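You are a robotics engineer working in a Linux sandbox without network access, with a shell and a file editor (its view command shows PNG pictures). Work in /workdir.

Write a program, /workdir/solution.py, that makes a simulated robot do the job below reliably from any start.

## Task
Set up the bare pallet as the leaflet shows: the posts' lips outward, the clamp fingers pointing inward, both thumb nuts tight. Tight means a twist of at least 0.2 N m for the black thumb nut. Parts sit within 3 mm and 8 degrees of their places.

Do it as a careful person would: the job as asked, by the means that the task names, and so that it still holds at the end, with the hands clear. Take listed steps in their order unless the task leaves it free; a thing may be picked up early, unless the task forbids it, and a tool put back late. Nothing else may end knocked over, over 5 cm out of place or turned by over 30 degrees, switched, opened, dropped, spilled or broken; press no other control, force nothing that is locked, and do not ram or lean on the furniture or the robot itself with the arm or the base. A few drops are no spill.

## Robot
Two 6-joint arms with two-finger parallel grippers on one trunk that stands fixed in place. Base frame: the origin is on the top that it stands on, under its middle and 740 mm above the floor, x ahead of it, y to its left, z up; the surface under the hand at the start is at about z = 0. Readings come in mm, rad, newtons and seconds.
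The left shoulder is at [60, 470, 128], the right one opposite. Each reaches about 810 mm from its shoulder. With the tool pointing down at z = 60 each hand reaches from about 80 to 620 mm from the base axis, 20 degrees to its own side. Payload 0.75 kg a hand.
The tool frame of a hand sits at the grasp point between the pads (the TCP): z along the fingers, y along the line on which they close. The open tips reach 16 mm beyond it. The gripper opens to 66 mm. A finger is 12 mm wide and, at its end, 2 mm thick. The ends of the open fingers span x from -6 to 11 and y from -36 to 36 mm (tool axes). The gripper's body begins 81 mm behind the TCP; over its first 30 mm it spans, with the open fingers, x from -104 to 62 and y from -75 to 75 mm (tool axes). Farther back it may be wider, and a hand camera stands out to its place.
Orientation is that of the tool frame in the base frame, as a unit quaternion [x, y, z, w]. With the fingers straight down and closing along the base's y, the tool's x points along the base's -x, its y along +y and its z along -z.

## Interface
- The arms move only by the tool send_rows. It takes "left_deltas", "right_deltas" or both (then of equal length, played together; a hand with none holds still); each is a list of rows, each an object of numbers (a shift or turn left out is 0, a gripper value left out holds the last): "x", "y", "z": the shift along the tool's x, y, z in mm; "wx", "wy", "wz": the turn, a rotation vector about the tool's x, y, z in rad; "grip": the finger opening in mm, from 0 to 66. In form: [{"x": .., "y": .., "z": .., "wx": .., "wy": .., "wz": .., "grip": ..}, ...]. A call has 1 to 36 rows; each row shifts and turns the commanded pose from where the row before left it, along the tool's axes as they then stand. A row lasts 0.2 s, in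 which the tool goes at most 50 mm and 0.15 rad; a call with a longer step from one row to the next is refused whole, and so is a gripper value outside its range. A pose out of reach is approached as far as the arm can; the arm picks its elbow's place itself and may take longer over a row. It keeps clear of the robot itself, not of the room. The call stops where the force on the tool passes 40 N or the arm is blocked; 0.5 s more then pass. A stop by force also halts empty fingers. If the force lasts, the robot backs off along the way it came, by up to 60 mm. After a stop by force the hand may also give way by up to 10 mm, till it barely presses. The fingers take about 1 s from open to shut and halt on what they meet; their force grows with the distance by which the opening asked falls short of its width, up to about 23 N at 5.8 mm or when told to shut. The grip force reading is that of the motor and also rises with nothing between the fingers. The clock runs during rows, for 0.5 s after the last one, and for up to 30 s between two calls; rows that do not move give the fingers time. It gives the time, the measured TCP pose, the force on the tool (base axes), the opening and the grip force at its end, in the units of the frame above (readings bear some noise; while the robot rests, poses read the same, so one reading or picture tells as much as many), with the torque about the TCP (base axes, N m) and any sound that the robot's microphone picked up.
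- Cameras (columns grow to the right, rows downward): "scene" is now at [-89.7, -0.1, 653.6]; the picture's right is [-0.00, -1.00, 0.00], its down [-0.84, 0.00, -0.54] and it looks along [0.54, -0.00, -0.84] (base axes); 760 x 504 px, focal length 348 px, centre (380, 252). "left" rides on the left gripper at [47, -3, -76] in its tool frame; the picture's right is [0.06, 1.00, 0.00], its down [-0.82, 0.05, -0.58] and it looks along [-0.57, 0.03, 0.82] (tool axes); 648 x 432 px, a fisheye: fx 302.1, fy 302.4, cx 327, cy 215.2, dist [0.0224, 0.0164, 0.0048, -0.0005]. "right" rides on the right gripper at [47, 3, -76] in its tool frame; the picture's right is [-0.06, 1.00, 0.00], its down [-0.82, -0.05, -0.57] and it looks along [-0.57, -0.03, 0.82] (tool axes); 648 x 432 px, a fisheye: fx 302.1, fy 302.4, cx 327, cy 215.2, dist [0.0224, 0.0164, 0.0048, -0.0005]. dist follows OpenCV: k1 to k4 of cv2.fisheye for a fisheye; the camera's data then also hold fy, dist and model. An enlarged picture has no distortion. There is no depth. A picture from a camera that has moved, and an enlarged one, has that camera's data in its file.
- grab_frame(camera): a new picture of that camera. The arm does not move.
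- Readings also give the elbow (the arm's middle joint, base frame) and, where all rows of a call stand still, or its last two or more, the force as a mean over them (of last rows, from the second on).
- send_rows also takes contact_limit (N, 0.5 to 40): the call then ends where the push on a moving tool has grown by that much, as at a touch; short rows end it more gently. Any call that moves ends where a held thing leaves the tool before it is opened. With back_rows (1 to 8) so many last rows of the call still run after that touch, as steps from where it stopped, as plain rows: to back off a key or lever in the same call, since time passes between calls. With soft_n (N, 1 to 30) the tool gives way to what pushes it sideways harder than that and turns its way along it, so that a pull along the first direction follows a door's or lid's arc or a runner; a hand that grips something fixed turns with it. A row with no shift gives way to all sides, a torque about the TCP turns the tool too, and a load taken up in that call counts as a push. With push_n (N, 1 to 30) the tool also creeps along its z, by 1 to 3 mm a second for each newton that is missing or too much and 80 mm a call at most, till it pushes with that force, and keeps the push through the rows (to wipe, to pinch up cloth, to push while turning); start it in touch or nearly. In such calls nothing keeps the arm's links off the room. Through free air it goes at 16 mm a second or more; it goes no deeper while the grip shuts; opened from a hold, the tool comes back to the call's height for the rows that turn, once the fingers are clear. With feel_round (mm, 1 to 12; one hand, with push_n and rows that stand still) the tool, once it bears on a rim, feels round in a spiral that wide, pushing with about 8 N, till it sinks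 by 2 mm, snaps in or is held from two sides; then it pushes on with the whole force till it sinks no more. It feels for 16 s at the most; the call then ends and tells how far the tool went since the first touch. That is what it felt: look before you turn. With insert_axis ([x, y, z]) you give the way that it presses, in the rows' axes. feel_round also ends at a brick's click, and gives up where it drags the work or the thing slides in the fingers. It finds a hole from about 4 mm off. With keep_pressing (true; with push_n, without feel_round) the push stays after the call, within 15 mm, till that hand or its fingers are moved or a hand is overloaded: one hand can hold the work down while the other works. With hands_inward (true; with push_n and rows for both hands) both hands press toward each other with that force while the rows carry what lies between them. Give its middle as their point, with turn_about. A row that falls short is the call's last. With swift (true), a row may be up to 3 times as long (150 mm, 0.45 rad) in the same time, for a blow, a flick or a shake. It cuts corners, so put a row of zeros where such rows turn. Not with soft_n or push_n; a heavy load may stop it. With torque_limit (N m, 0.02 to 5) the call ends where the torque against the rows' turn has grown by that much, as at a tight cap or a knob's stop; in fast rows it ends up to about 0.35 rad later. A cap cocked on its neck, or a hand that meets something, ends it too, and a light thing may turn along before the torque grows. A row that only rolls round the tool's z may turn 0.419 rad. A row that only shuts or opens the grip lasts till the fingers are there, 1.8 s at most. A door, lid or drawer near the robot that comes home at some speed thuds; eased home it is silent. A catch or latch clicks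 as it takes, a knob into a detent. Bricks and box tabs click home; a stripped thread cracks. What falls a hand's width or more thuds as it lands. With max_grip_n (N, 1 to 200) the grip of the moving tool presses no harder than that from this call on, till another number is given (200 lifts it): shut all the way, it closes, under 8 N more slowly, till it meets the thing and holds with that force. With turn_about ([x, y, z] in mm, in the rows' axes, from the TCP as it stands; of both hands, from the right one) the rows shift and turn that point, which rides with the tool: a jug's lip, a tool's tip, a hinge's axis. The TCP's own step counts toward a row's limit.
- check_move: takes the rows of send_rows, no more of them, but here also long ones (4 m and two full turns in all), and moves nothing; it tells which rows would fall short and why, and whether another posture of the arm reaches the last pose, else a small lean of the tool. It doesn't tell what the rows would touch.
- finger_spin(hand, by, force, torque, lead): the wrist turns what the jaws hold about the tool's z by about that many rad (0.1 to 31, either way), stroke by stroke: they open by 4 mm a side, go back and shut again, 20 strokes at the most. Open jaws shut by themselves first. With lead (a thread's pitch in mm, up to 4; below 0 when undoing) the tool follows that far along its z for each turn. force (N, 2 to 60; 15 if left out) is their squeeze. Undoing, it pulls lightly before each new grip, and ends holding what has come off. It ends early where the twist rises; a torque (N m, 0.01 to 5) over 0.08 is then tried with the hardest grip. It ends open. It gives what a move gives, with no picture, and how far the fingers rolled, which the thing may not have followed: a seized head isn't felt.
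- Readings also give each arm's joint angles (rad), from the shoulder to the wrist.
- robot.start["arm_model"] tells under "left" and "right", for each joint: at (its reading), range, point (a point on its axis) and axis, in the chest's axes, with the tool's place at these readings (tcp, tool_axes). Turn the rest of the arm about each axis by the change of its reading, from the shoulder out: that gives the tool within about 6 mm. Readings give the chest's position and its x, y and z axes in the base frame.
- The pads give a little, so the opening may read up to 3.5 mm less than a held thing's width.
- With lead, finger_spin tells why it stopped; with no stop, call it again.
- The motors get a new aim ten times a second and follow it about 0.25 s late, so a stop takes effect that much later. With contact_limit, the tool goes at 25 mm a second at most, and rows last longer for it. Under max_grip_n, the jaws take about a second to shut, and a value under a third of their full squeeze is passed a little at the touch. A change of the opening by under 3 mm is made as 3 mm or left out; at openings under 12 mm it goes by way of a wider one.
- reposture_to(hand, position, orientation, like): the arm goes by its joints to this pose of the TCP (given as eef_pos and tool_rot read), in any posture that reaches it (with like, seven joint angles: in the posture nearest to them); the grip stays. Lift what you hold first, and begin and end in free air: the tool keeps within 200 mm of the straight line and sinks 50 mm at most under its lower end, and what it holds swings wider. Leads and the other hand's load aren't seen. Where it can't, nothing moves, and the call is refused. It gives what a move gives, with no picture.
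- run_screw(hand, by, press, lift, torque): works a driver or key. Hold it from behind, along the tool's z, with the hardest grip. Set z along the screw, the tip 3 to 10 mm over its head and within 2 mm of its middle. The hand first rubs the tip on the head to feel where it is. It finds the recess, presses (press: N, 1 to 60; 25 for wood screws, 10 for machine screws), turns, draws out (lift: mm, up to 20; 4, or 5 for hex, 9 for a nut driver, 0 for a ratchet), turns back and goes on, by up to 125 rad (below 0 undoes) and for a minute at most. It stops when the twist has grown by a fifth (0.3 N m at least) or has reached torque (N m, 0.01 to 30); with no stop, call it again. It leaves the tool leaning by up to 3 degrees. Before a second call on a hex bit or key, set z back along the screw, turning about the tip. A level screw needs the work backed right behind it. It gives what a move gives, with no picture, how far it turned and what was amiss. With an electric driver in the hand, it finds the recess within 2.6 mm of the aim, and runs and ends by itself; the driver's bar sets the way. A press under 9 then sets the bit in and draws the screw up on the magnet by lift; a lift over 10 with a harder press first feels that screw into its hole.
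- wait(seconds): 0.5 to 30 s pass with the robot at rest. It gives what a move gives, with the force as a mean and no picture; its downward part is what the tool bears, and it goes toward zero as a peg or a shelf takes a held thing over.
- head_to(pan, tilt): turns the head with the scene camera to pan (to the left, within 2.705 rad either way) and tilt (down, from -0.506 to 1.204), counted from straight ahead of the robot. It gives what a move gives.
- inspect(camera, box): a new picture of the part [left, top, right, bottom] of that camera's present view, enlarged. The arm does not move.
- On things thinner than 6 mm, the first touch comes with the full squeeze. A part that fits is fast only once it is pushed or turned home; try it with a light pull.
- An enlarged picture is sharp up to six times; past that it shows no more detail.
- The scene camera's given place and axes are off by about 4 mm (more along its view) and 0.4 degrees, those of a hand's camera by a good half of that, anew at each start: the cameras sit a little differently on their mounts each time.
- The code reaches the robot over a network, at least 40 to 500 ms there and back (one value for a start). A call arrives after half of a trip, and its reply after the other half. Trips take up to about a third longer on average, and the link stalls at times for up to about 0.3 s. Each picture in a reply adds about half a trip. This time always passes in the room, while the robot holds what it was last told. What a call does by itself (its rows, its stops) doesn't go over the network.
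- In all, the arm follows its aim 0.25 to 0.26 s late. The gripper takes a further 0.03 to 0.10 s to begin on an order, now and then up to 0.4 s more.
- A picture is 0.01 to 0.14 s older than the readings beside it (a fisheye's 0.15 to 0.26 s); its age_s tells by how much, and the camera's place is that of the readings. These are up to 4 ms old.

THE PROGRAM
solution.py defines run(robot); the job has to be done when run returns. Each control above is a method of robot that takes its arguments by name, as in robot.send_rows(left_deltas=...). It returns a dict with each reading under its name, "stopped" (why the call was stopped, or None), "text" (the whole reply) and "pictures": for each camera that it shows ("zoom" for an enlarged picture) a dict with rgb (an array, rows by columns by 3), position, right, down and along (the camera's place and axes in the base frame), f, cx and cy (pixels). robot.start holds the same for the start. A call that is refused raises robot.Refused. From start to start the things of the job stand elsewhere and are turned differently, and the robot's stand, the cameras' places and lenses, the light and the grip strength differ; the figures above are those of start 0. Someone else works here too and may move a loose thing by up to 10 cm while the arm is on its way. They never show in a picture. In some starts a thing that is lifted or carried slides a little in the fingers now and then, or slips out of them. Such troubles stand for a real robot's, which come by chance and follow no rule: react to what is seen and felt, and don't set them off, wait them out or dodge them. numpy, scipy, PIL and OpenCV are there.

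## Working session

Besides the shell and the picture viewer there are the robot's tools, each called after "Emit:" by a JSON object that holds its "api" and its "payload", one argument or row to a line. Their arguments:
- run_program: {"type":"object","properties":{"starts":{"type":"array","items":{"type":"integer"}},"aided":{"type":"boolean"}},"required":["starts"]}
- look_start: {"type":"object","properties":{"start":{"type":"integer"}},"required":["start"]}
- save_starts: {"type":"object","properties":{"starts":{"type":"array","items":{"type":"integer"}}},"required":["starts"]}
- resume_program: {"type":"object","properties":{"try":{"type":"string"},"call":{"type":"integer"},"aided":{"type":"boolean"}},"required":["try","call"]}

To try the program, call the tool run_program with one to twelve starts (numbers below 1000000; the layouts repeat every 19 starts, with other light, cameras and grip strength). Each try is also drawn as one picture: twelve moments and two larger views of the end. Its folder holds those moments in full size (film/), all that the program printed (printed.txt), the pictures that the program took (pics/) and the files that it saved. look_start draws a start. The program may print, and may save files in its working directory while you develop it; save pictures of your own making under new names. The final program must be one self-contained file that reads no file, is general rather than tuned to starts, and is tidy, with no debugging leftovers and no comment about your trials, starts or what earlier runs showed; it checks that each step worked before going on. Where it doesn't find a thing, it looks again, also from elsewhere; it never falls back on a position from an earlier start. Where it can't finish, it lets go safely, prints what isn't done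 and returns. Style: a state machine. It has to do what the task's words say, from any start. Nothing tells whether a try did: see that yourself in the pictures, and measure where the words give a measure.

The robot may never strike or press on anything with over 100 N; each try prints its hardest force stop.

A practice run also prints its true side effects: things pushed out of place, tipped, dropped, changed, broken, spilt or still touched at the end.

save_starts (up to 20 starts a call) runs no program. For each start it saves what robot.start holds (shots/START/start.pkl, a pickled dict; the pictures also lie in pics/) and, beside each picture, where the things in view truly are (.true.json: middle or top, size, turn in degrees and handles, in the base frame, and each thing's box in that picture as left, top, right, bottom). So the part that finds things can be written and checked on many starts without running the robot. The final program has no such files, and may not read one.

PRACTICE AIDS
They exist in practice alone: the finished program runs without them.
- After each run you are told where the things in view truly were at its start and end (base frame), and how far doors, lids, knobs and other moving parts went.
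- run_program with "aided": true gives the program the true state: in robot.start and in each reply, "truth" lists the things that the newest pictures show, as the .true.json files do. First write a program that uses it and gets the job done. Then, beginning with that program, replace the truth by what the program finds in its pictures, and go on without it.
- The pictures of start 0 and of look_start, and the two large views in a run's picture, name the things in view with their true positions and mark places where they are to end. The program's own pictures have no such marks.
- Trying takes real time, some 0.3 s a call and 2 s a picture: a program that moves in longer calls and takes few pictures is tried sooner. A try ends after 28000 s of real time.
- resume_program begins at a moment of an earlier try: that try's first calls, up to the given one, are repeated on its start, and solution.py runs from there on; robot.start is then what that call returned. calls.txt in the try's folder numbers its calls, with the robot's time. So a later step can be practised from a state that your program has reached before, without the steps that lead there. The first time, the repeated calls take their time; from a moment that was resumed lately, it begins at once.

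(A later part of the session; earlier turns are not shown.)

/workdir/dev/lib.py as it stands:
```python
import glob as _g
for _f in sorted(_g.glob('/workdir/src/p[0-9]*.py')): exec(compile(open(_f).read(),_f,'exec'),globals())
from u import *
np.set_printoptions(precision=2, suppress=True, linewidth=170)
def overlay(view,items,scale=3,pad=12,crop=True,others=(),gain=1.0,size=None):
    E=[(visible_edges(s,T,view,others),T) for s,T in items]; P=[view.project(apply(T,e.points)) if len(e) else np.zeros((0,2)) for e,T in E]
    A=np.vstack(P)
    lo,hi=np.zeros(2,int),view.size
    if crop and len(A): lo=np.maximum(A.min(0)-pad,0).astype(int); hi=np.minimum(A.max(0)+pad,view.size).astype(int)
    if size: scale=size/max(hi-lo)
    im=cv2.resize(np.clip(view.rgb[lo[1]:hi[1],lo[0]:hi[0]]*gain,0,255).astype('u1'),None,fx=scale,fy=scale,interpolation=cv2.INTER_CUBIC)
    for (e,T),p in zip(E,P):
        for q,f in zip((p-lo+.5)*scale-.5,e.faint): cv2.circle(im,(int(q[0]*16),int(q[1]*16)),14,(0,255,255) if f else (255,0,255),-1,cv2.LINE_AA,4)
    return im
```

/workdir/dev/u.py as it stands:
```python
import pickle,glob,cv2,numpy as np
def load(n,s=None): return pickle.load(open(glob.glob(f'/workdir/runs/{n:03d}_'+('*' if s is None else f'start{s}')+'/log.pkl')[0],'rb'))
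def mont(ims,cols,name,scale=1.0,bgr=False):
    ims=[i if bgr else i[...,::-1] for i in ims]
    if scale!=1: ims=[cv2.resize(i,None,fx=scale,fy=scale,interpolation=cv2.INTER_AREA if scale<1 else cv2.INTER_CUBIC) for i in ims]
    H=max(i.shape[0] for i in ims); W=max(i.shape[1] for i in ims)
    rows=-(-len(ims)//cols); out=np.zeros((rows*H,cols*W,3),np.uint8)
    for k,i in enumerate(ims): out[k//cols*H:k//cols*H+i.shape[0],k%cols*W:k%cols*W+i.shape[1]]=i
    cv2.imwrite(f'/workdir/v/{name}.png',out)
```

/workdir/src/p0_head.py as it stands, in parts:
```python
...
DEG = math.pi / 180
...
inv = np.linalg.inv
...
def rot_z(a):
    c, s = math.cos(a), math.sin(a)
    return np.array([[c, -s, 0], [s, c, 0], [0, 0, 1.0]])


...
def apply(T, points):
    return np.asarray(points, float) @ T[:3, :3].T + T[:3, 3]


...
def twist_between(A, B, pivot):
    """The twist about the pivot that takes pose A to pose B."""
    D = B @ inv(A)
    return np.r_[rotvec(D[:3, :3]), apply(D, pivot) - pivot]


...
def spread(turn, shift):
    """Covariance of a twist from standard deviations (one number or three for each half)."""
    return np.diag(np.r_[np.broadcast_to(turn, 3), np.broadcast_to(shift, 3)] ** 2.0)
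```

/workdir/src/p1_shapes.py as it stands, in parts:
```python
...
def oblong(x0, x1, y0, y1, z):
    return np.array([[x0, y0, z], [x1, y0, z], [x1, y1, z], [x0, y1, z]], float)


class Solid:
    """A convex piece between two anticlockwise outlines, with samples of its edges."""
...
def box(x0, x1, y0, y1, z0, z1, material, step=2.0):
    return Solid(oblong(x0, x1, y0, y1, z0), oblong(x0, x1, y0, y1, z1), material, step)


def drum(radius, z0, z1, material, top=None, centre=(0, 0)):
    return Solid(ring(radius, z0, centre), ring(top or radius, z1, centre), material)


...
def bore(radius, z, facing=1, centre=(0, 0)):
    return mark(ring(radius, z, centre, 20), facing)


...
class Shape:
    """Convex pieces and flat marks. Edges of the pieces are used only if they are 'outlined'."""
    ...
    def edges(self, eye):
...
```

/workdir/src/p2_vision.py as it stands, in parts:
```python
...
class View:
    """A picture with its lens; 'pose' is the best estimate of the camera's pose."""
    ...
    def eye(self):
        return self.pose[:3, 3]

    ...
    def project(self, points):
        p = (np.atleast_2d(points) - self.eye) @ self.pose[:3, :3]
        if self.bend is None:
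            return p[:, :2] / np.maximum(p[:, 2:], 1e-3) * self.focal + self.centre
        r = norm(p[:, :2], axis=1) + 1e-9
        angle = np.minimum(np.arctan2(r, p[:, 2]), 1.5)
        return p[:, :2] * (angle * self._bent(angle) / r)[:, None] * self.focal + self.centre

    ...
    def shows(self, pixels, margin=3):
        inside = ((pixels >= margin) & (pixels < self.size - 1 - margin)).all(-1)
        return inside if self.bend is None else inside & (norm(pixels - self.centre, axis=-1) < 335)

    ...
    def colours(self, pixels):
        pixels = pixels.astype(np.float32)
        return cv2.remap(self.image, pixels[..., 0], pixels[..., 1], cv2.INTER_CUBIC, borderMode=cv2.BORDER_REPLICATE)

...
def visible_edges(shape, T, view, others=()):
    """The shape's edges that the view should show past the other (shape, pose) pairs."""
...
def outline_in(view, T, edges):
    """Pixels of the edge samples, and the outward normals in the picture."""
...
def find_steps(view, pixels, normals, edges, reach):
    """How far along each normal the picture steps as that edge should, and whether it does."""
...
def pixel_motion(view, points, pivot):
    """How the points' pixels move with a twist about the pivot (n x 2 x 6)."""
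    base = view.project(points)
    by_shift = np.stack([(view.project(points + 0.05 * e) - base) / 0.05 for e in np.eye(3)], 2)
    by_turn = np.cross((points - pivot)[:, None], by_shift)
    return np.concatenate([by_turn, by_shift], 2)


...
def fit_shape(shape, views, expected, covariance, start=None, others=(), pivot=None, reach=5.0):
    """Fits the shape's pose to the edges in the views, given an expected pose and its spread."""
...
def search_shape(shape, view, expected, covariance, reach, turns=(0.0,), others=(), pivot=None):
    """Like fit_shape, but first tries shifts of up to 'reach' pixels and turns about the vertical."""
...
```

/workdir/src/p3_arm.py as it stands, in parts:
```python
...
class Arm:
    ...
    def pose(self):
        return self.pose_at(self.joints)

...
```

Emit:
{"api": "run_program", "payload": {
  "starts": [0,6,10],
  "aided": true
}}

```text
start 0: the program ran to its end; ended at 140 s after 87 calls; force stops 0; side effects: none; picture: runs/009_start0/film.png
truly, at the start (base frame, mm): tall corner post middle [376.0, 460.0, 37.0], turned 118.0 degrees; tall corner post middle [568.0, 225.0, 37.0], turned 7.0 degrees; short corner post middle [192.0, 40.0, 28.0], turned 78.0 degrees; short corner post middle [206.0, -27.0, 28.0], turned 26.0 degrees; rest pad middle [175.0, 152.0, 14.0], turned -9.0 degrees; locating pin middle [240.0, 270.0, 38.0], turned -100.0 degrees; rest pad middle [522.0, 206.0, 21.0], turned 103.0 degrees; locating pin middle [230.0, 209.0, 38.0], turned -100.0 degrees; spacer sleeve middle [521.0, -118.0, 18.0], turned 180.0 degrees; clamp finger middle [188.0, -147.0, 6.0], turned 19.0 degrees; spacer sleeve middle [153.0, -280.0, 18.0], turned -5.0 degrees; clamp finger middle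 [409.0, -250.0, 6.0], turned -148.0 degrees; black thumb nut middle [238.0, -310.0, 8.0], turned 60.0 degrees; black thumb nut middle [345.0, -285.0, 8.0], turned 21.0 degrees; bare pallet middle [390.0, 10.0, 47.0], turned -90.0 degrees; pin block middle [204.0, 245.0, 11.0], turned -100.0 degrees
truly, at the end (base frame, mm): tall corner post middle [376.0, 460.0, 37.0], turned 118.0 degrees; tall corner post middle [568.0, 225.0, 37.0], turned 7.0 degrees; short corner post middle [192.0, 40.0, 28.0], turned 78.0 degrees; short corner post middle [206.0, -27.0, 28.0], turned 26.0 degrees; rest pad middle [175.0, 152.0, 14.0], turned -9.0 degrees; locating pin middle [240.0, 270.0, 38.0], turned -100.0 degrees; rest pad middle [522.0, 206.0, 21.0], turned 103.0 degrees; locating pin middle [230.0, 209.0, 38.0], turned -100.0 degrees; spacer sleeve middle [521.0, -118.0, 18.0], turned 180.0 degrees; clamp finger middle [188.0, -147.0, 6.0], turned 19.0 degrees; spacer sleeve middle [153.0, -280.0, 18.0], turned -5.0 degrees; clamp finger middle [409.0, -250.0, 6.0], turned -148.0 degrees; black thumb nut middle [238.0, -310.0, 8.0], turned 60.0 degrees; black thumb nut middle [345.0, -285.0, 8.0], turned 21.0 degrees; post block middle [455.0, 305.0, 11.0], turned -90.0 degrees; pin block middle [204.0, 245.0, 11.0], turned -100.0 degrees
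left tips True [5.48 0.07 0.08]
 cal True [ 2.26  3.61 -0.24  0.48  1.   -1.22]
 cal True [ 0.55 -2.11  0.4   0.21 -0.16  0.17]
 cal True [ 0.23  0.07  0.02  0.07 -0.04 -0.19]
 cal True [ 0.31  0.04 -0.24  0.1  -0.24 -0.12]
right tips True [-1.36 -1.21  1.3 ]
 cal True [ 4.03 -5.8  -0.16 -2.41  0.2  -0.11]
 cal True [-1.12 -2.29  0.4   0.37  0.08 -0.16]
 cal True [ 0.28  4.5  -0.87 -0.23  0.02  0.18]
 cal True [ 0.82  0.26  0.24 -0.08 -0.03  0.01]
left True 1
left True 1
left True 2
left True 3
left True 0
left True 4
right True 3
right True 2
right True 3
right True 1
right True 1
right True 2

start 6: the program ran to its end; ended at 152 s after 80 calls; force stops 0; side effects: none; picture: runs/009_start6/film.png
truly, at the start (base frame, mm): tall corner post middle [510.0, 267.0, 37.0], turned -122.0 degrees; tall corner post middle [495.0, 121.0, 37.0], turned -61.0 degrees; short corner post middle [508.0, 342.0, 13.0], turned 115.0 degrees; short corner post middle [194.0, 32.0, 28.0], turned 62.0 degrees; rest pad middle [121.0, 85.0, 21.0], turned -111.0 degrees; locating pin middle [289.0, 302.0, 38.0], turned -90.0 degrees; rest pad middle [95.0, 205.0, 21.0], turned -69.0 degrees; locating pin middle [290.0, 240.0, 38.0], turned -90.0 degrees; spacer sleeve middle [229.0, -369.0, 18.0], turned 72.0 degrees; clamp finger middle [135.0, -25.0, 6.0], turned 163.0 degrees; spacer sleeve middle [66.0, -58.0, 18.0], turned 56.0 degrees; clamp finger middle [439.0, -271.0, 6.0], turned 78.0 degrees; black thumb nut middle [122.0, -201.0, 8.0], turned -167.0 degrees; black thumb nut middle [217.0, -433.0, 8.0], turned -47.0 degrees; bare pallet middle [340.0, -40.0, 47.0], turned -90.0 degrees; post block middle [395.0, 282.0, 11.0], turned -86.0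 degrees
truly, at the end (base frame, mm): tall corner post middle [510.0, 267.0, 37.0], turned -122.0 degrees; tall corner post middle [495.0, 121.0, 37.0], turned -61.0 degrees; short corner post middle [508.0, 342.0, 13.0], turned 115.0 degrees; short corner post middle [194.0, 32.0, 28.0], turned 62.0 degrees; rest pad middle [121.0, 85.0, 21.0], turned -111.0 degrees; locating pin middle [289.0, 302.0, 38.0], turned -90.0 degrees; rest pad middle [95.0, 205.0, 21.0], turned -69.0 degrees; locating pin middle [290.0, 240.0, 38.0], turned -90.0 degrees; spacer sleeve middle [229.0, -369.0, 18.0], turned 72.0 degrees; clamp finger middle [135.0, -25.0, 6.0], turned 163.0 degrees; spacer sleeve middle [66.0, -58.0, 18.0], turned 56.0 degrees; clamp finger middle [439.0, -271.0, 6.0], turned 78.0 degrees; black thumb nut middle [122.0, -201.0, 8.0], turned -167.0 degrees; black thumb nut middle [217.0, -433.0, 8.0], turned -47.0 degrees; post block middle [395.0, 282.0, 11.0], turned -86.0 degrees; pin block middle [259.0, 271.0, 11.0], turned -90.0 degrees
left tips True [-1.69  1.45 -0.32]
 cal True [ 0.33 -5.59 -2.44 -0.18 -2.55 -2.47]
 cal True [-0.58 -0.6   0.11  0.11 -0.39  0.05]
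 cal True [-0.6  -0.18  0.29 -0.02 -0.   -0.03]
 cal True [-0.23  0.46 -0.14  0.07 -0.09  0.02]
right tips True [-0.14 -0.22  1.03]
 cal True [ 0.22  7.   -1.09  0.   -2.73  1.56]
 cal True [-1.39  1.26 -0.26 -0.73 -0.29 -0.  ]
 cal True [-1.24  0.15  0.18 -0.04 -0.04 -0.03]
 cal True [ 0.15 -0.26  0.22  0.01 -0.03 -0.02]
left True 2
left True 2
left True 1
left True 3
left True 2
left True 1
right True 1
right True 1
right True 0
right True 1
right True 1
right True 1

start 10: the program ran to its end; ended at 162 s after 83 calls; force stops 0; side effects: none; picture: runs/009_start10/film.png
truly, at the start (base frame, mm): tall corner post middle [689.0, 291.0, 37.0], turned 113.0 degrees; tall corner post middle [426.0, 443.0, 37.0], turned 65.0 degrees; short corner post middle [155.0, 360.0, 28.0], turned 42.0 degrees; short corner post middle [525.0, 10.0, 28.0], turned -40.0 degrees; rest pad middle [212.0, -25.0, 21.0], turned -77.0 degrees; locating pin middle [332.0, 328.0, 38.0], turned -79.0 degrees; rest pad middle [250.0, 112.0, 21.0], turned 45.0 degrees; locating pin middle [343.0, 267.0, 38.0], turned -79.0 degrees; spacer sleeve middle [407.0, -217.0, 18.0], turned 157.0 degrees; clamp finger middle [535.0, -286.0, 6.0], turned 115.0 degrees; spacer sleeve middle [422.0, -308.0, 18.0], turned 52.0 degrees; clamp finger middle [134.0, -335.0, 6.0], turned 14.0 degrees; black thumb nut middle [529.0, -195.0, 8.0], turned 151.0 degrees; black thumb nut middle [206.0, -81.0, 8.0], turned 138.0 degrees; bare pallet middle [390.0, 10.0, 47.0], turned -90.0 degrees; pin block middle [307.0, 292.0, 11.0], turned -79.0 degrees
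truly, at the end (base frame, mm): tall corner post middle [689.0, 291.0, 37.0], turned 113.0 degrees; tall corner post middle [426.0, 443.0, 37.0], turned 65.0 degrees; short corner post middle [155.0, 360.0, 28.0], turned 42.0 degrees; short corner post middle [525.0, 10.0, 28.0], turned -40.0 degrees; rest pad middle [212.0, -25.0, 21.0], turned -77.0 degrees; locating pin middle [332.0, 328.0, 38.0], turned -79.0 degrees; rest pad middle [250.0, 112.0, 21.0], turned 45.0 degrees; locating pin middle [343.0, 267.0, 38.0], turned -79.0 degrees; spacer sleeve middle [407.0, -217.0, 18.0], turned 157.0 degrees; clamp finger middle [535.0, -286.0, 6.0], turned 115.0 degrees; spacer sleeve middle [422.0, -308.0, 18.0], turned 52.0 degrees; clamp finger middle [134.0, -335.0, 6.0], turned 14.0 degrees; black thumb nut middle [529.0, -195.0, 8.0], turned 151.0 degrees; black thumb nut middle [206.0, -81.0, 8.0], turned 138.0 degrees; pin block middle [307.0, 292.0, 11.0], turned -79.0 degrees; post block middle [455.0, 305.0, 11.0], turned -90.0 degrees
left tips True [-3.32  0.95  1.57]
 cal True [ 3.54  9.16 -0.12  2.14  2.   -2.36]
 cal True [-0.16 -1.5   0.12 -0.36  0.47  0.  ]
 cal True [ 1.08 -0.97 -0.26  0.02  0.1  -0.01]
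 cal True [-0.    0.14 -0.62 -0.    0.01  0.02]
right tips True [-1.14 -4.14 -1.53]
 cal True [-3.34  3.24  0.69  0.76  0.1   2.86]
 cal True [-0.97 -2.08  0.03  0.12 -0.18  0.03]
 cal True [-0.63 -0.23 -0.57  0.08  0.09  0.02]
 cal True [ 0.73  0.68  0.52 -0.03 -0.06 -0.02]
left True 2
left True 3
left True 2
left True 2
left True 0
left True 2
right True 0
right True 2
right True 0
right True 2
right True 2
right True 2
```

```bash
cd /workdir/dev; cat >> lib.py <<'EOF'

def mkview(d):
    p=dict(rgb=d['rgb'],right=d['read'][:3,0],down=d['read'][:3,1],along=d['read'][:3,2],position=d['read'][:3,3],f=d['focal'][0],fy=d['focal'][1],cx=d['centre'][0]+.5,cy=d['centre'][1]+.5)
    if d['bend'] is not None: p['dist']=d['bend']
    v=View(p); v.pose=d['pose']; return v
EOF
python3 -c "
from lib import *
G={}
for s in (0,6,10):
    for l in load(9,s): G.setdefault(l['thing']['name'],[]).append(l['view']['rgb'])
print({k:len(v) for k,v in G.items()})
mont(G['tall corner post'][:3]+G['short corner post'][:5]+G['rest pad'][:4],4,'a',0.6)
mont(G['locating pin'][:3]+G['stud'][:3]+G['spacer sleeve'][:2]+G['clamp finger'][:4]+G['black thumb nut'][:4],4,'b',0.6)
"
```

```text
{'locating pin': 16, 'stud': 9, 'short corner post': 7, 'rest pad': 6, 'spacer sleeve': 6, 'black thumb nut': 7, 'clamp finger': 5, 'tall corner post': 2}
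```

View /workdir/v/a.png

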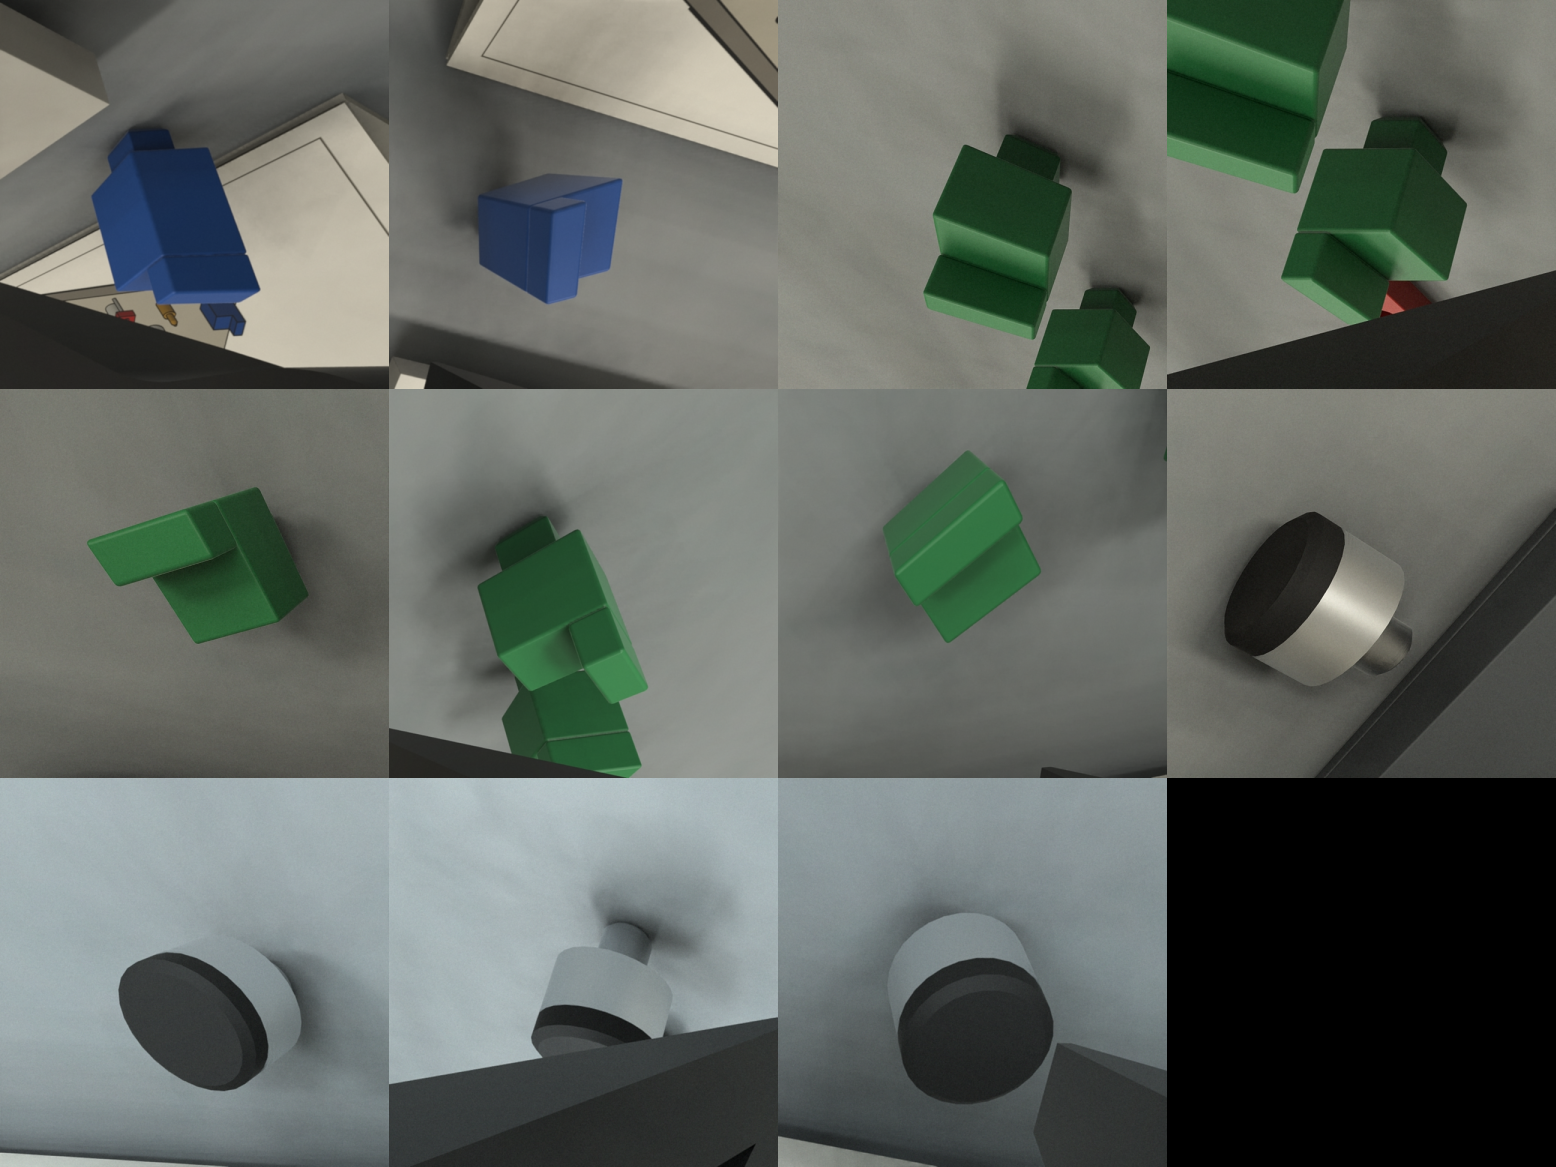

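View /workdir/v/b.png

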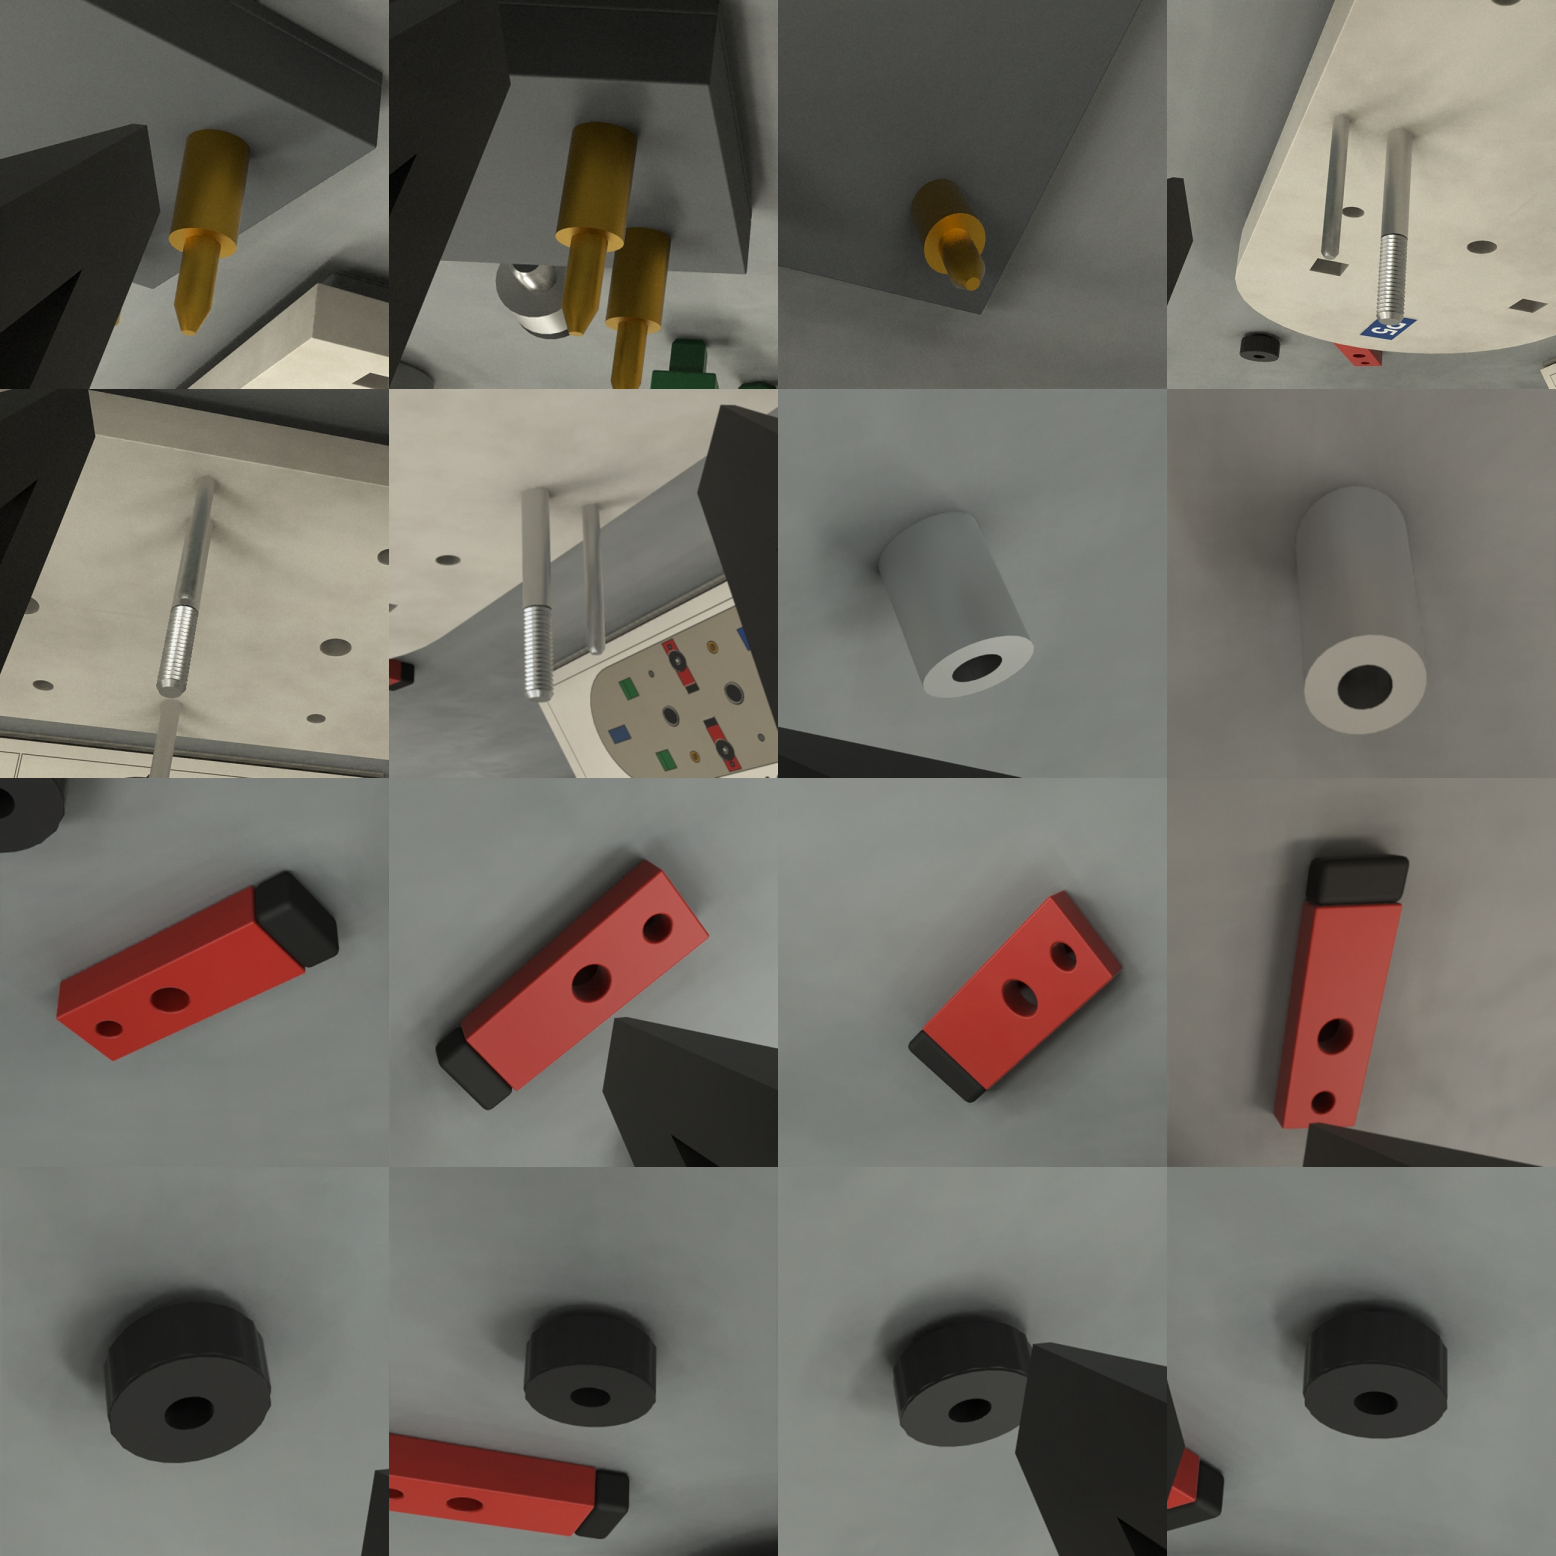

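```bash
cd /workdir/dev; cat > b1.py <<'EOF'
from lib import *
from scipy.spatial import cKDTree
import sys
def B_pad(p): return Shape([drum(p[0],-p[1],0,'metal'),drum(14,0,p[2],'metal'),drum(p[6],p[2],p[3],'black'),drum(p[6],p[3],42-p[1],'black',top=p[4])])
def B_pin(p): return Shape([drum(7.5,0,p[0],'brass'),drum(p[1],p[0],p[2],'brass'),drum(p[1],p[2],p[4],'brass',top=p[3])])
def B_post(H,m):
    def f(p): return Shape([Solid(oblong(-p[4],p[4],-p[4],p[4],-p[1]),oblong(-p[0],p[0],-p[0],p[0],p[5]-p[1]),m),box(-p[0],p[0],-p[0],p[0],p[5]-p[1],0,m),box(-p[6],p[6],-p[6],p[6],0,p[2],m),box(p[3],p[6],-p[6],p[6],p[2],H-p[1],m)])
    return f
def B_sl(p): return Shape([drum(p[1],0,36,'metal')],[bore(p[0],36)])
def B_fi(p): return Shape([box(p[0],p[1],-p[5],p[5],0,12,'red'),box(p[1],p[6],-p[7],p[7],p[8],p[9],'black')],[bore(p[2],12),bore(p[3],12,1,(p[4],0))])
def B_nut(p): return Shape([drum(p[0],0,p[2],'black')],[bore(p[1],p[2])])
def B_stud(p): return Shape([drum(p[0],0,p[1],'metal'),drum(p[0],p[1],p[2],'metal',top=p[3]),drum(p[4],0,p[5],'metal',centre=(0,p[7])),drum(p[4],p[5],p[6],'metal',top=1.2,centre=(0,p[7]))])
K={'rest pad':(B_pad,[6,16,20,24,12,0,14],5),'locating pin':(B_pin,[26,4,42,1.8,48],16),'short corner post':(B_post(56,'green'),[7,14,28,5,5.5,2,13],14),'tall corner post':(B_post(74,'blue'),[7,14,46,5,5.5,2,13],23),
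 'spacer sleeve':(B_sl,[4.4,10],18),'clamp finger':(B_fi,[-28,33,4.4,3.2,-20,11,41,11,0,12],6),'black thumb nut':(B_nut,[14,4.1,15],7.5),'stud':(B_stud,[4,60,62,2.5,2.5,50.5,52,20],30)}
L=[l for s in(0,6,10) for l in load(9,s)]
for name in sys.argv[1:] or K:
    B,p,zc=K[name]; p=np.array(p,float); p0=p.copy(); items=[]; sh=B(p)
    for l in L:
        t=l['thing']
        if t['name']!=name or t.get('tilt',0): continue
        v=mkview(l['view']); v.blockers=[]; best=None
        cov=spread([.15*DEG,.15*DEG,3*DEG],[2,2,.7]) if name!='stud' else spread(.05*DEG,.15)
        for k in range(4 if 'post' in name or 'finger' in name else 1):
            R=rot_z(t.get('yaw',0)*DEG+k*np.pi/2); c=np.array(t['centre'],float)
            if name=='stud': R=rot_z(-np.pi/2 if c[0]>(390 if abs(c[1]-50)<1 else 340) else np.pi/2)
            T0=pose(R,c-R@[{'clamp finger':6.5,}.get(name,0),10*(name=='stud'),zc])
            f=search_shape(sh,v,T0,cov,14 if name!='stud' else 1); f=fit_shape(sh,[v],T0,cov,f.pose,reach=8)
            if best is None or f.share+f.faint_share>best[0].share+best[0].faint_share: best=f,T0,k
        items.append([v,best[0].pose,best[1],cov]); 
        if 'post' in name or 'finger' in name: print('k',best[2],end=' ')
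    for r in(10,8,6,4,3,3,2):
        sh=B(p); P=[B(p+.02*e) for e in np.eye(len(p))]; A=np.eye(len(p))*.3; b=.3*(p0-p); tot=[]
        for it in items:
            v,T,T0,cov=it; f=fit_shape(sh,[v],T0,cov,T,reach=r); T=it[1]=f.pose; piv=apply(T0,sh.middle)
            e=visible_edges(sh,T,v); px,n=outline_in(v,T,e); o,st=find_steps(v,px,n,e,r); w=np.minimum(st/10,1)*(st>2.5)/(1+(o/(.3*r))**2)
            Jp=np.einsum('ni,nij->nj',n,pixel_motion(v,apply(T,e.points),piv)); Jd=[]
            for q in P:
                pts=np.vstack([s.samples[:,:3] for s in q.solids]+[q.marks[:,:3]]); d,i=cKDTree(pts).query(e.points)
                base=np.vstack([s.samples[:,:3] for s in sh.solids]+[sh.marks[:,:3]])
                if len(base)==len(pts): i=cKDTree(base).query(e.points)[1]; d=0*d
                Jd.append(((v.project(apply(T,pts[i]))-px)*n).sum(1)/.02*(d<.05))
            J=np.c_[Jp,np.array(Jd).T]; Hh=J.T@(J*w[:,None]); g=J.T@(w*o); Hh[:6,:6]+=inv(cov); g[:6]-=inv(cov)@twist_between(T0,T,piv)
            S=Hh[6:,:6]@inv(Hh[:6,:6]); A+=Hh[6:,6:]-S@Hh[:6,6:]; b+=g[6:]-S@g[:6]; tot.append(f.share)
        p=p+np.linalg.solve(A,b)
    print(name,p,'sd',np.sqrt(np.diag(inv(A))),'share',np.array(tot))
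    mont([overlay(v,[(B(p),T)],size=380,gain=1.3) for v,T,_,_ in items[:8]],4,'d_'+name.split()[0])
EOF
python3 b1.py
```

```text
rest pad [ 5.5  15.83 18.07 24.06 12.05  0.   14.02] sd [0.06 0.06 0.06 0.06 0.03 1.83 0.02] share [0.96 0.47 0.97 0.95 0.93]
locating pin [26.07  3.99 41.09  1.52 48.16] sd [0.03 0.01 0.05 0.01 0.05] share [0.91 0.86 0.71 0.55 0.95 0.89 0.92 0.82 0.93 0.85 0.93 0.95 0.93 0.93 0.95 0.93]
k 2 k 2 k 2 k 2 k 2 k 2 k 2 short corner post [ 7.02 15.93 25.91  4.14  4.8   1.86 13.03] sd [0.03 0.08 0.06 0.03 0.19 0.12 0.02] share [0.78 0.81 0.88 0.88 0.91 0.84 0.54]
k 3 k 2 tall corner post [ 6.99 15.64 43.77  4.44  5.36  1.56 12.88] sd [0.05 0.21 0.16 0.09 0.39 0.26 0.04] share [0.73 0.96]
spacer sleeve [ 4.56 10.02] sd [0.01 0.02] share [1.   1.   1.   0.85 1.   1.  ]
k 3 k 3 k 3 k 3 k 3 clamp finger [-26.82  31.96   4.93   3.49 -19.    10.8   41.53  10.48   0.67  11.39] sd [0.06 0.07 0.02 0.02 0.06 0.02 0.08 0.04 0.07 0.06] share [0.71 0.94 0.91 0.9  0.92]
black thumb nut [13.93  4.38 14.54] sd [0.03 0.01 0.06] share [0.58 0.65 0.59 0.62 0.66 0.62 0.57]
stud [ 3.84 59.36 61.65  2.42  2.42 50.21 51.66 19.83] sd [0.03 0.06 0.06 0.04 0.02 0.06 0.07 0.04] share [0. 0. 0. 0. 0. 0. 0. 0. 0.]
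```

```bash
cd /workdir/dev; python3 -c "
import cv2,numpy as np
ims=[cv2.imread(f'../v/d_{n}.png')[:380] for n in('short','clamp','black','stud')]
W=max(i.shape[1] for i in ims); cv2.imwrite('../v/a.png',np.vstack([np.pad(i,((0,0),(0,W-i.shape[1]),(0,0))) for i in ims]))"
```

```text
(no output)
```

View /workdir/v/a.png

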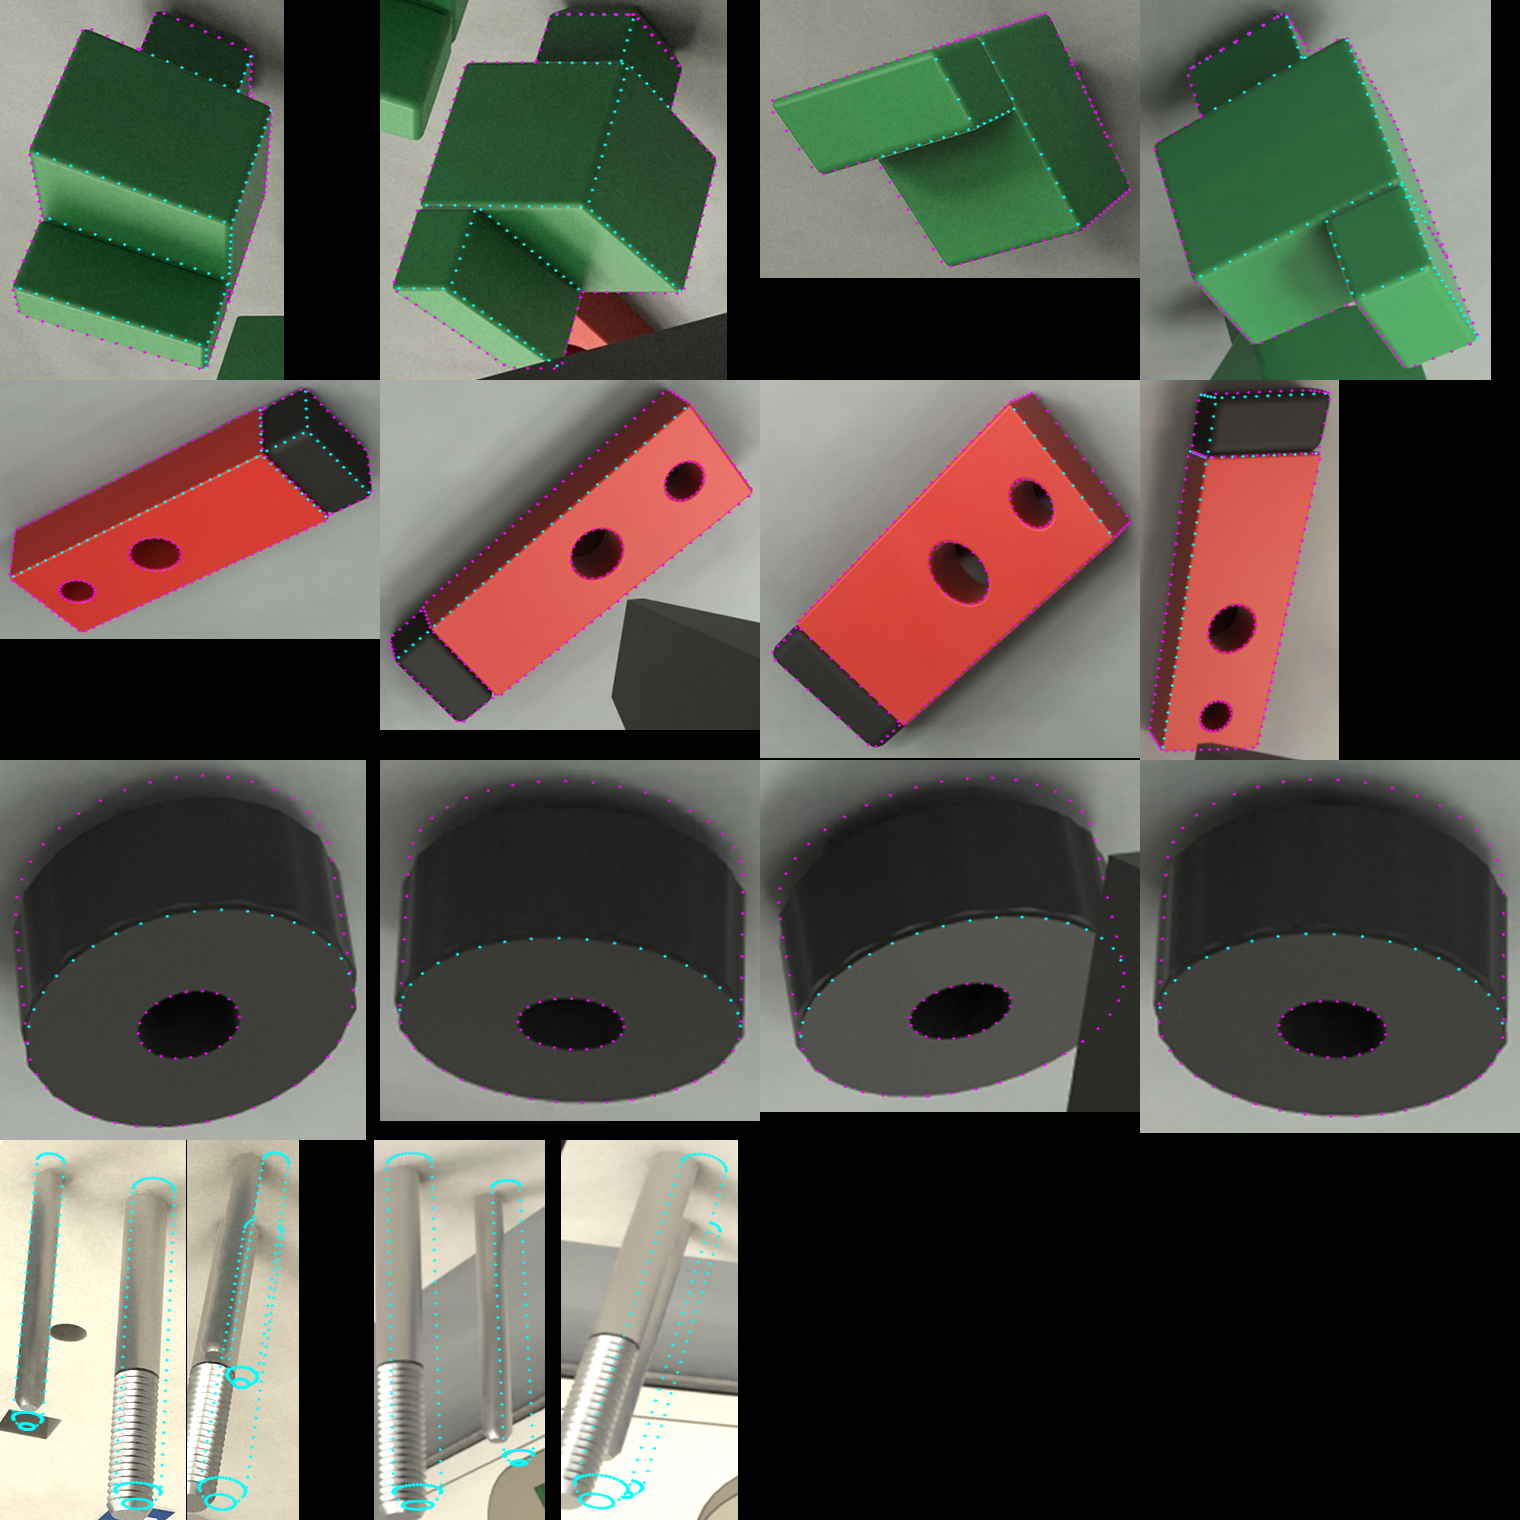

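```bash
cd /workdir/dev; python3 - <<'EOF'
s=open('b1.py').read()
s=s.replace("def B_nut(p): return Shape([drum(p[0],0,p[2],'black')],[bore(p[1],p[2])])","def B_nut(p): return Shape([drum(p[0],p[3],p[2],'black')],[bore(p[1],p[2])])").replace("[14,4.1,15],7.5","[14,4.4,15,3],7.5")
s=s.replace("drum(p[0],0,p[1],'metal'),drum(p[0],p[1],p[2],'metal',top=p[3]),drum(p[4],0,p[5],'metal',centre=(0,p[7])),drum(p[4],p[5],p[6],'metal',top=1.2,centre=(0,p[7]))","drum(p[0],0,p[1],'metal',centre=(p[9],p[8])),drum(p[0],p[1],p[2],'metal',top=p[3],centre=(p[9],p[8])),drum(p[4],0,p[5],'metal',centre=(p[9],p[7])),drum(p[4],p[5],p[6],'metal',top=1.2,centre=(p[9],p[7]))").replace("[4,60,62,2.5,2.5,50.5,52,20]","[4,60,62,2.5,2.5,50.5,52,17,-2,0]")
open('b1.py','w').write(s)
EOF
python3 b1.py stud 'black thumb nut'; python3 -c "
import cv2,numpy as np
ims=[cv2.imread(f'../v/d_{n}.png')[:760 if n=='stud' else 380] for n in('black','stud')]
W=max(i.shape[1] for i in ims); cv2.imwrite('../v/a.png',np.vstack([np.pad(i,((0,0),(0,W-i.shape[1]),(0,0))) for i in ims]))"
```

```text
stud [ 3.95 59.54 61.52  2.8   2.54 50.01 51.26 17.13 -2.28 -0.2 ] sd [0.02 0.05 0.06 0.05 0.02 0.06 0.07 0.07 0.07 0.07] share [0. 0. 0. 0. 0. 0. 0. 0. 0.]
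black thumb nut [13.88  4.36 15.25  3.26] sd [0.05 0.02 0.59 0.63] share [0.71 0.69 0.6  0.62 0.81 0.76 0.65]
```

View /workdir/v/a.png

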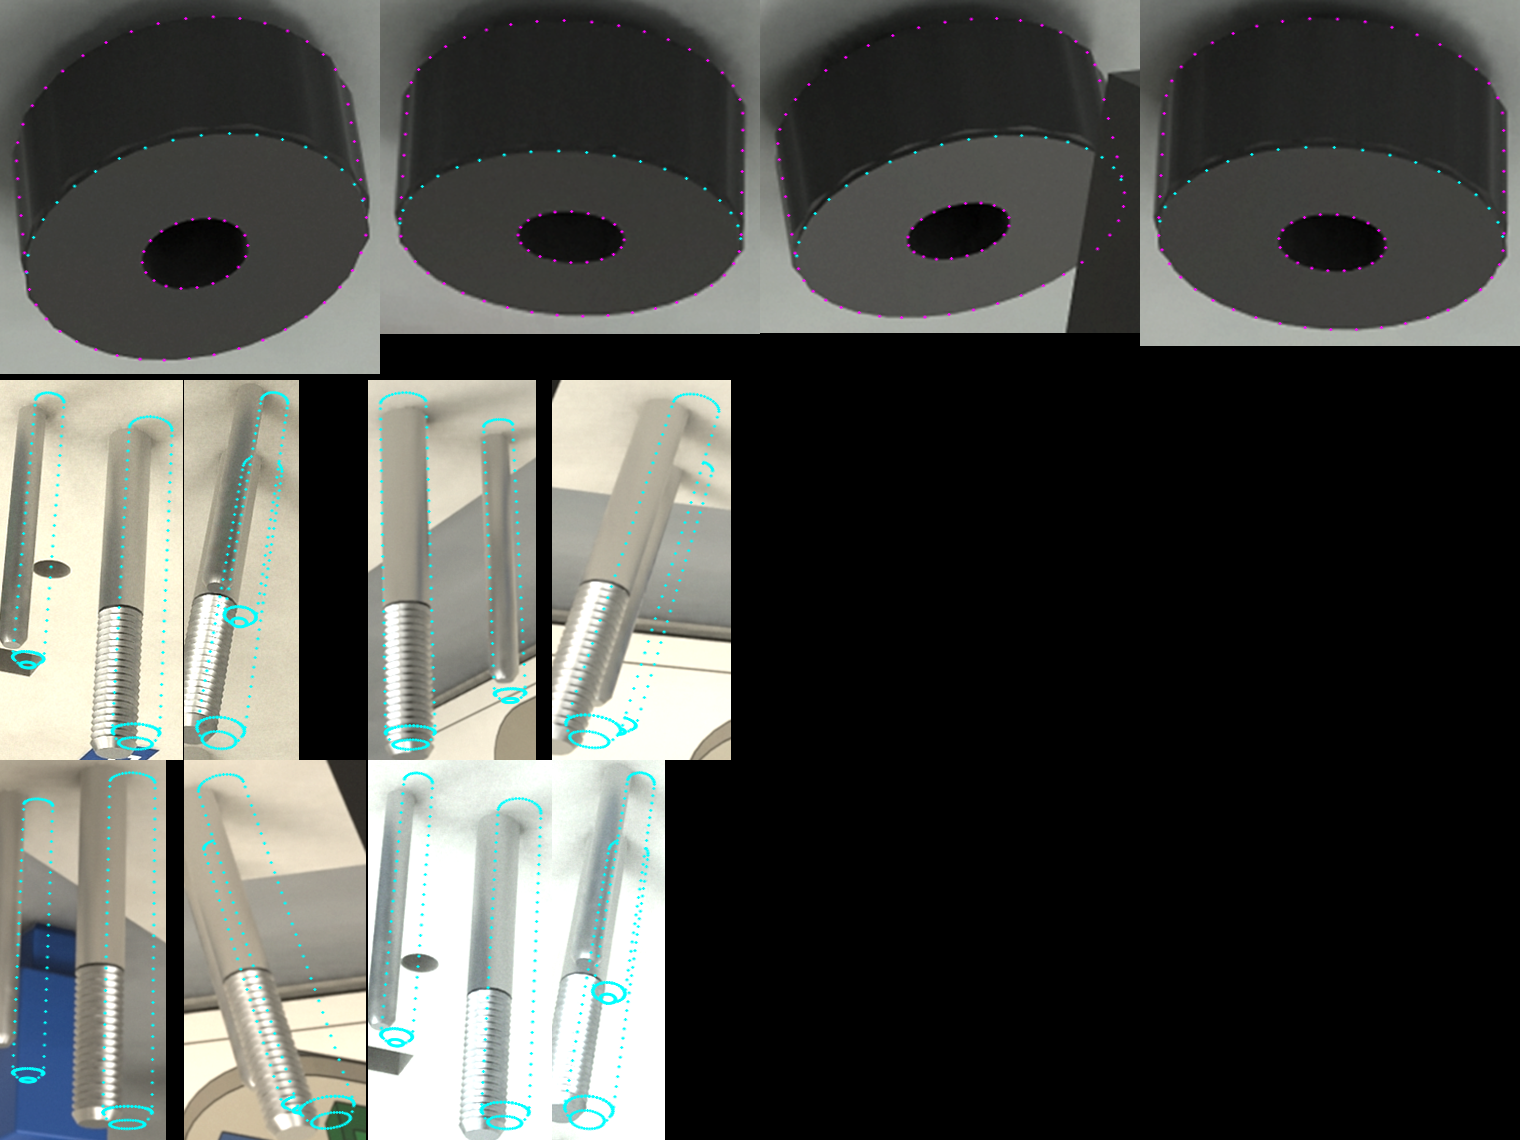

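```bash
cd /workdir/dev; cat > b2.py <<'EOF'
from lib import *
PAL={0:(390,10),6:(340,-40),10:(390,10)}
V=[]
for s in(0,6,10):
    W=pose(rot_z(-np.pi/2),(PAL[s][0],PAL[s][1]+40,32))
    for l in load(9,s):
        if l['thing']['name']=='stud': V.append((mkview(l['view']),W,np.sign(apply(inv(W),l['thing']['centre'])[1])))
def score(sh,u,v):
    t=0
    for view,W,sd in V:
        T=W@pose(None,(u,sd*v,0)); e=sh.edges(apply(inv(T),view.eye)); px,n=outline_in(view,T,e); ok=view.shows(px)
        g=lambda d: view.colours((px+d*n)[None])[0].mean(1)
        st=abs(g(1.5)-g(-1.5)); t+=(st/(st+5))[ok].mean()
    return t/len(V)
for r,top,vs in((4,58,np.arange(54,64,.5)),(2.5,48,np.arange(72,83,.5))):
    sh=Shape([drum(r,3,top,'metal')]); R=sorted(((score(sh,u,v),u,v) for u in np.arange(-7,7.1,.5) for v in vs),reverse=True); print(np.array(R[:4]))
EOF
python3 b2.py
```

```text
[[ 0.65  5.   60.  ]
 [ 0.6   4.5  60.  ]
 [ 0.56  5.   59.5 ]
 [ 0.53  4.5  59.5 ]]
[[ 0.5   5.   79.  ]
 [ 0.48  5.5  79.  ]
 [ 0.48  4.5  79.  ]
 [ 0.46  3.5  79.  ]]
```

```bash
cd /workdir/dev; python3 - <<'EOF'
s=open('b1.py').read()
s=s.replace("            T0=pose(R,c-R@","            if name=='stud': c=c+[0,-5,0]\n            T0=pose(R,c-R@").replace("[4,60,62,2.5,2.5,50.5,52,17,-2,0]","[4,60,62,2.8,2.5,49,50,19,0,0]")
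open('b1.py','w').write(s)
EOF
python3 b1.py stud; python3 -c "
import cv2,numpy as np
im=cv2.imread('../v/d_stud.png'); a=cv2.imread('../v/d_rest.png')[:380]; b=cv2.imread('../v/d_locating.png')[:380]
ims=[im[:380],a,b]
W=max(i.shape[1] for i in ims); cv2.imwrite('../v/a.png',np.vstack([np.pad(i,((0,0),(0,W-i.shape[1]),(0,0))) for i in ims]))"
```

```text
stud [ 3.96 60.49 62.17  3.    2.49 49.56 50.37 18.93 -0.08  0.08] sd [0.01 0.03 0.03 0.02 0.01 0.04 0.05 0.06 0.06 0.06] share [0. 0. 0. 0. 0. 0. 0. 0. 0.]
```

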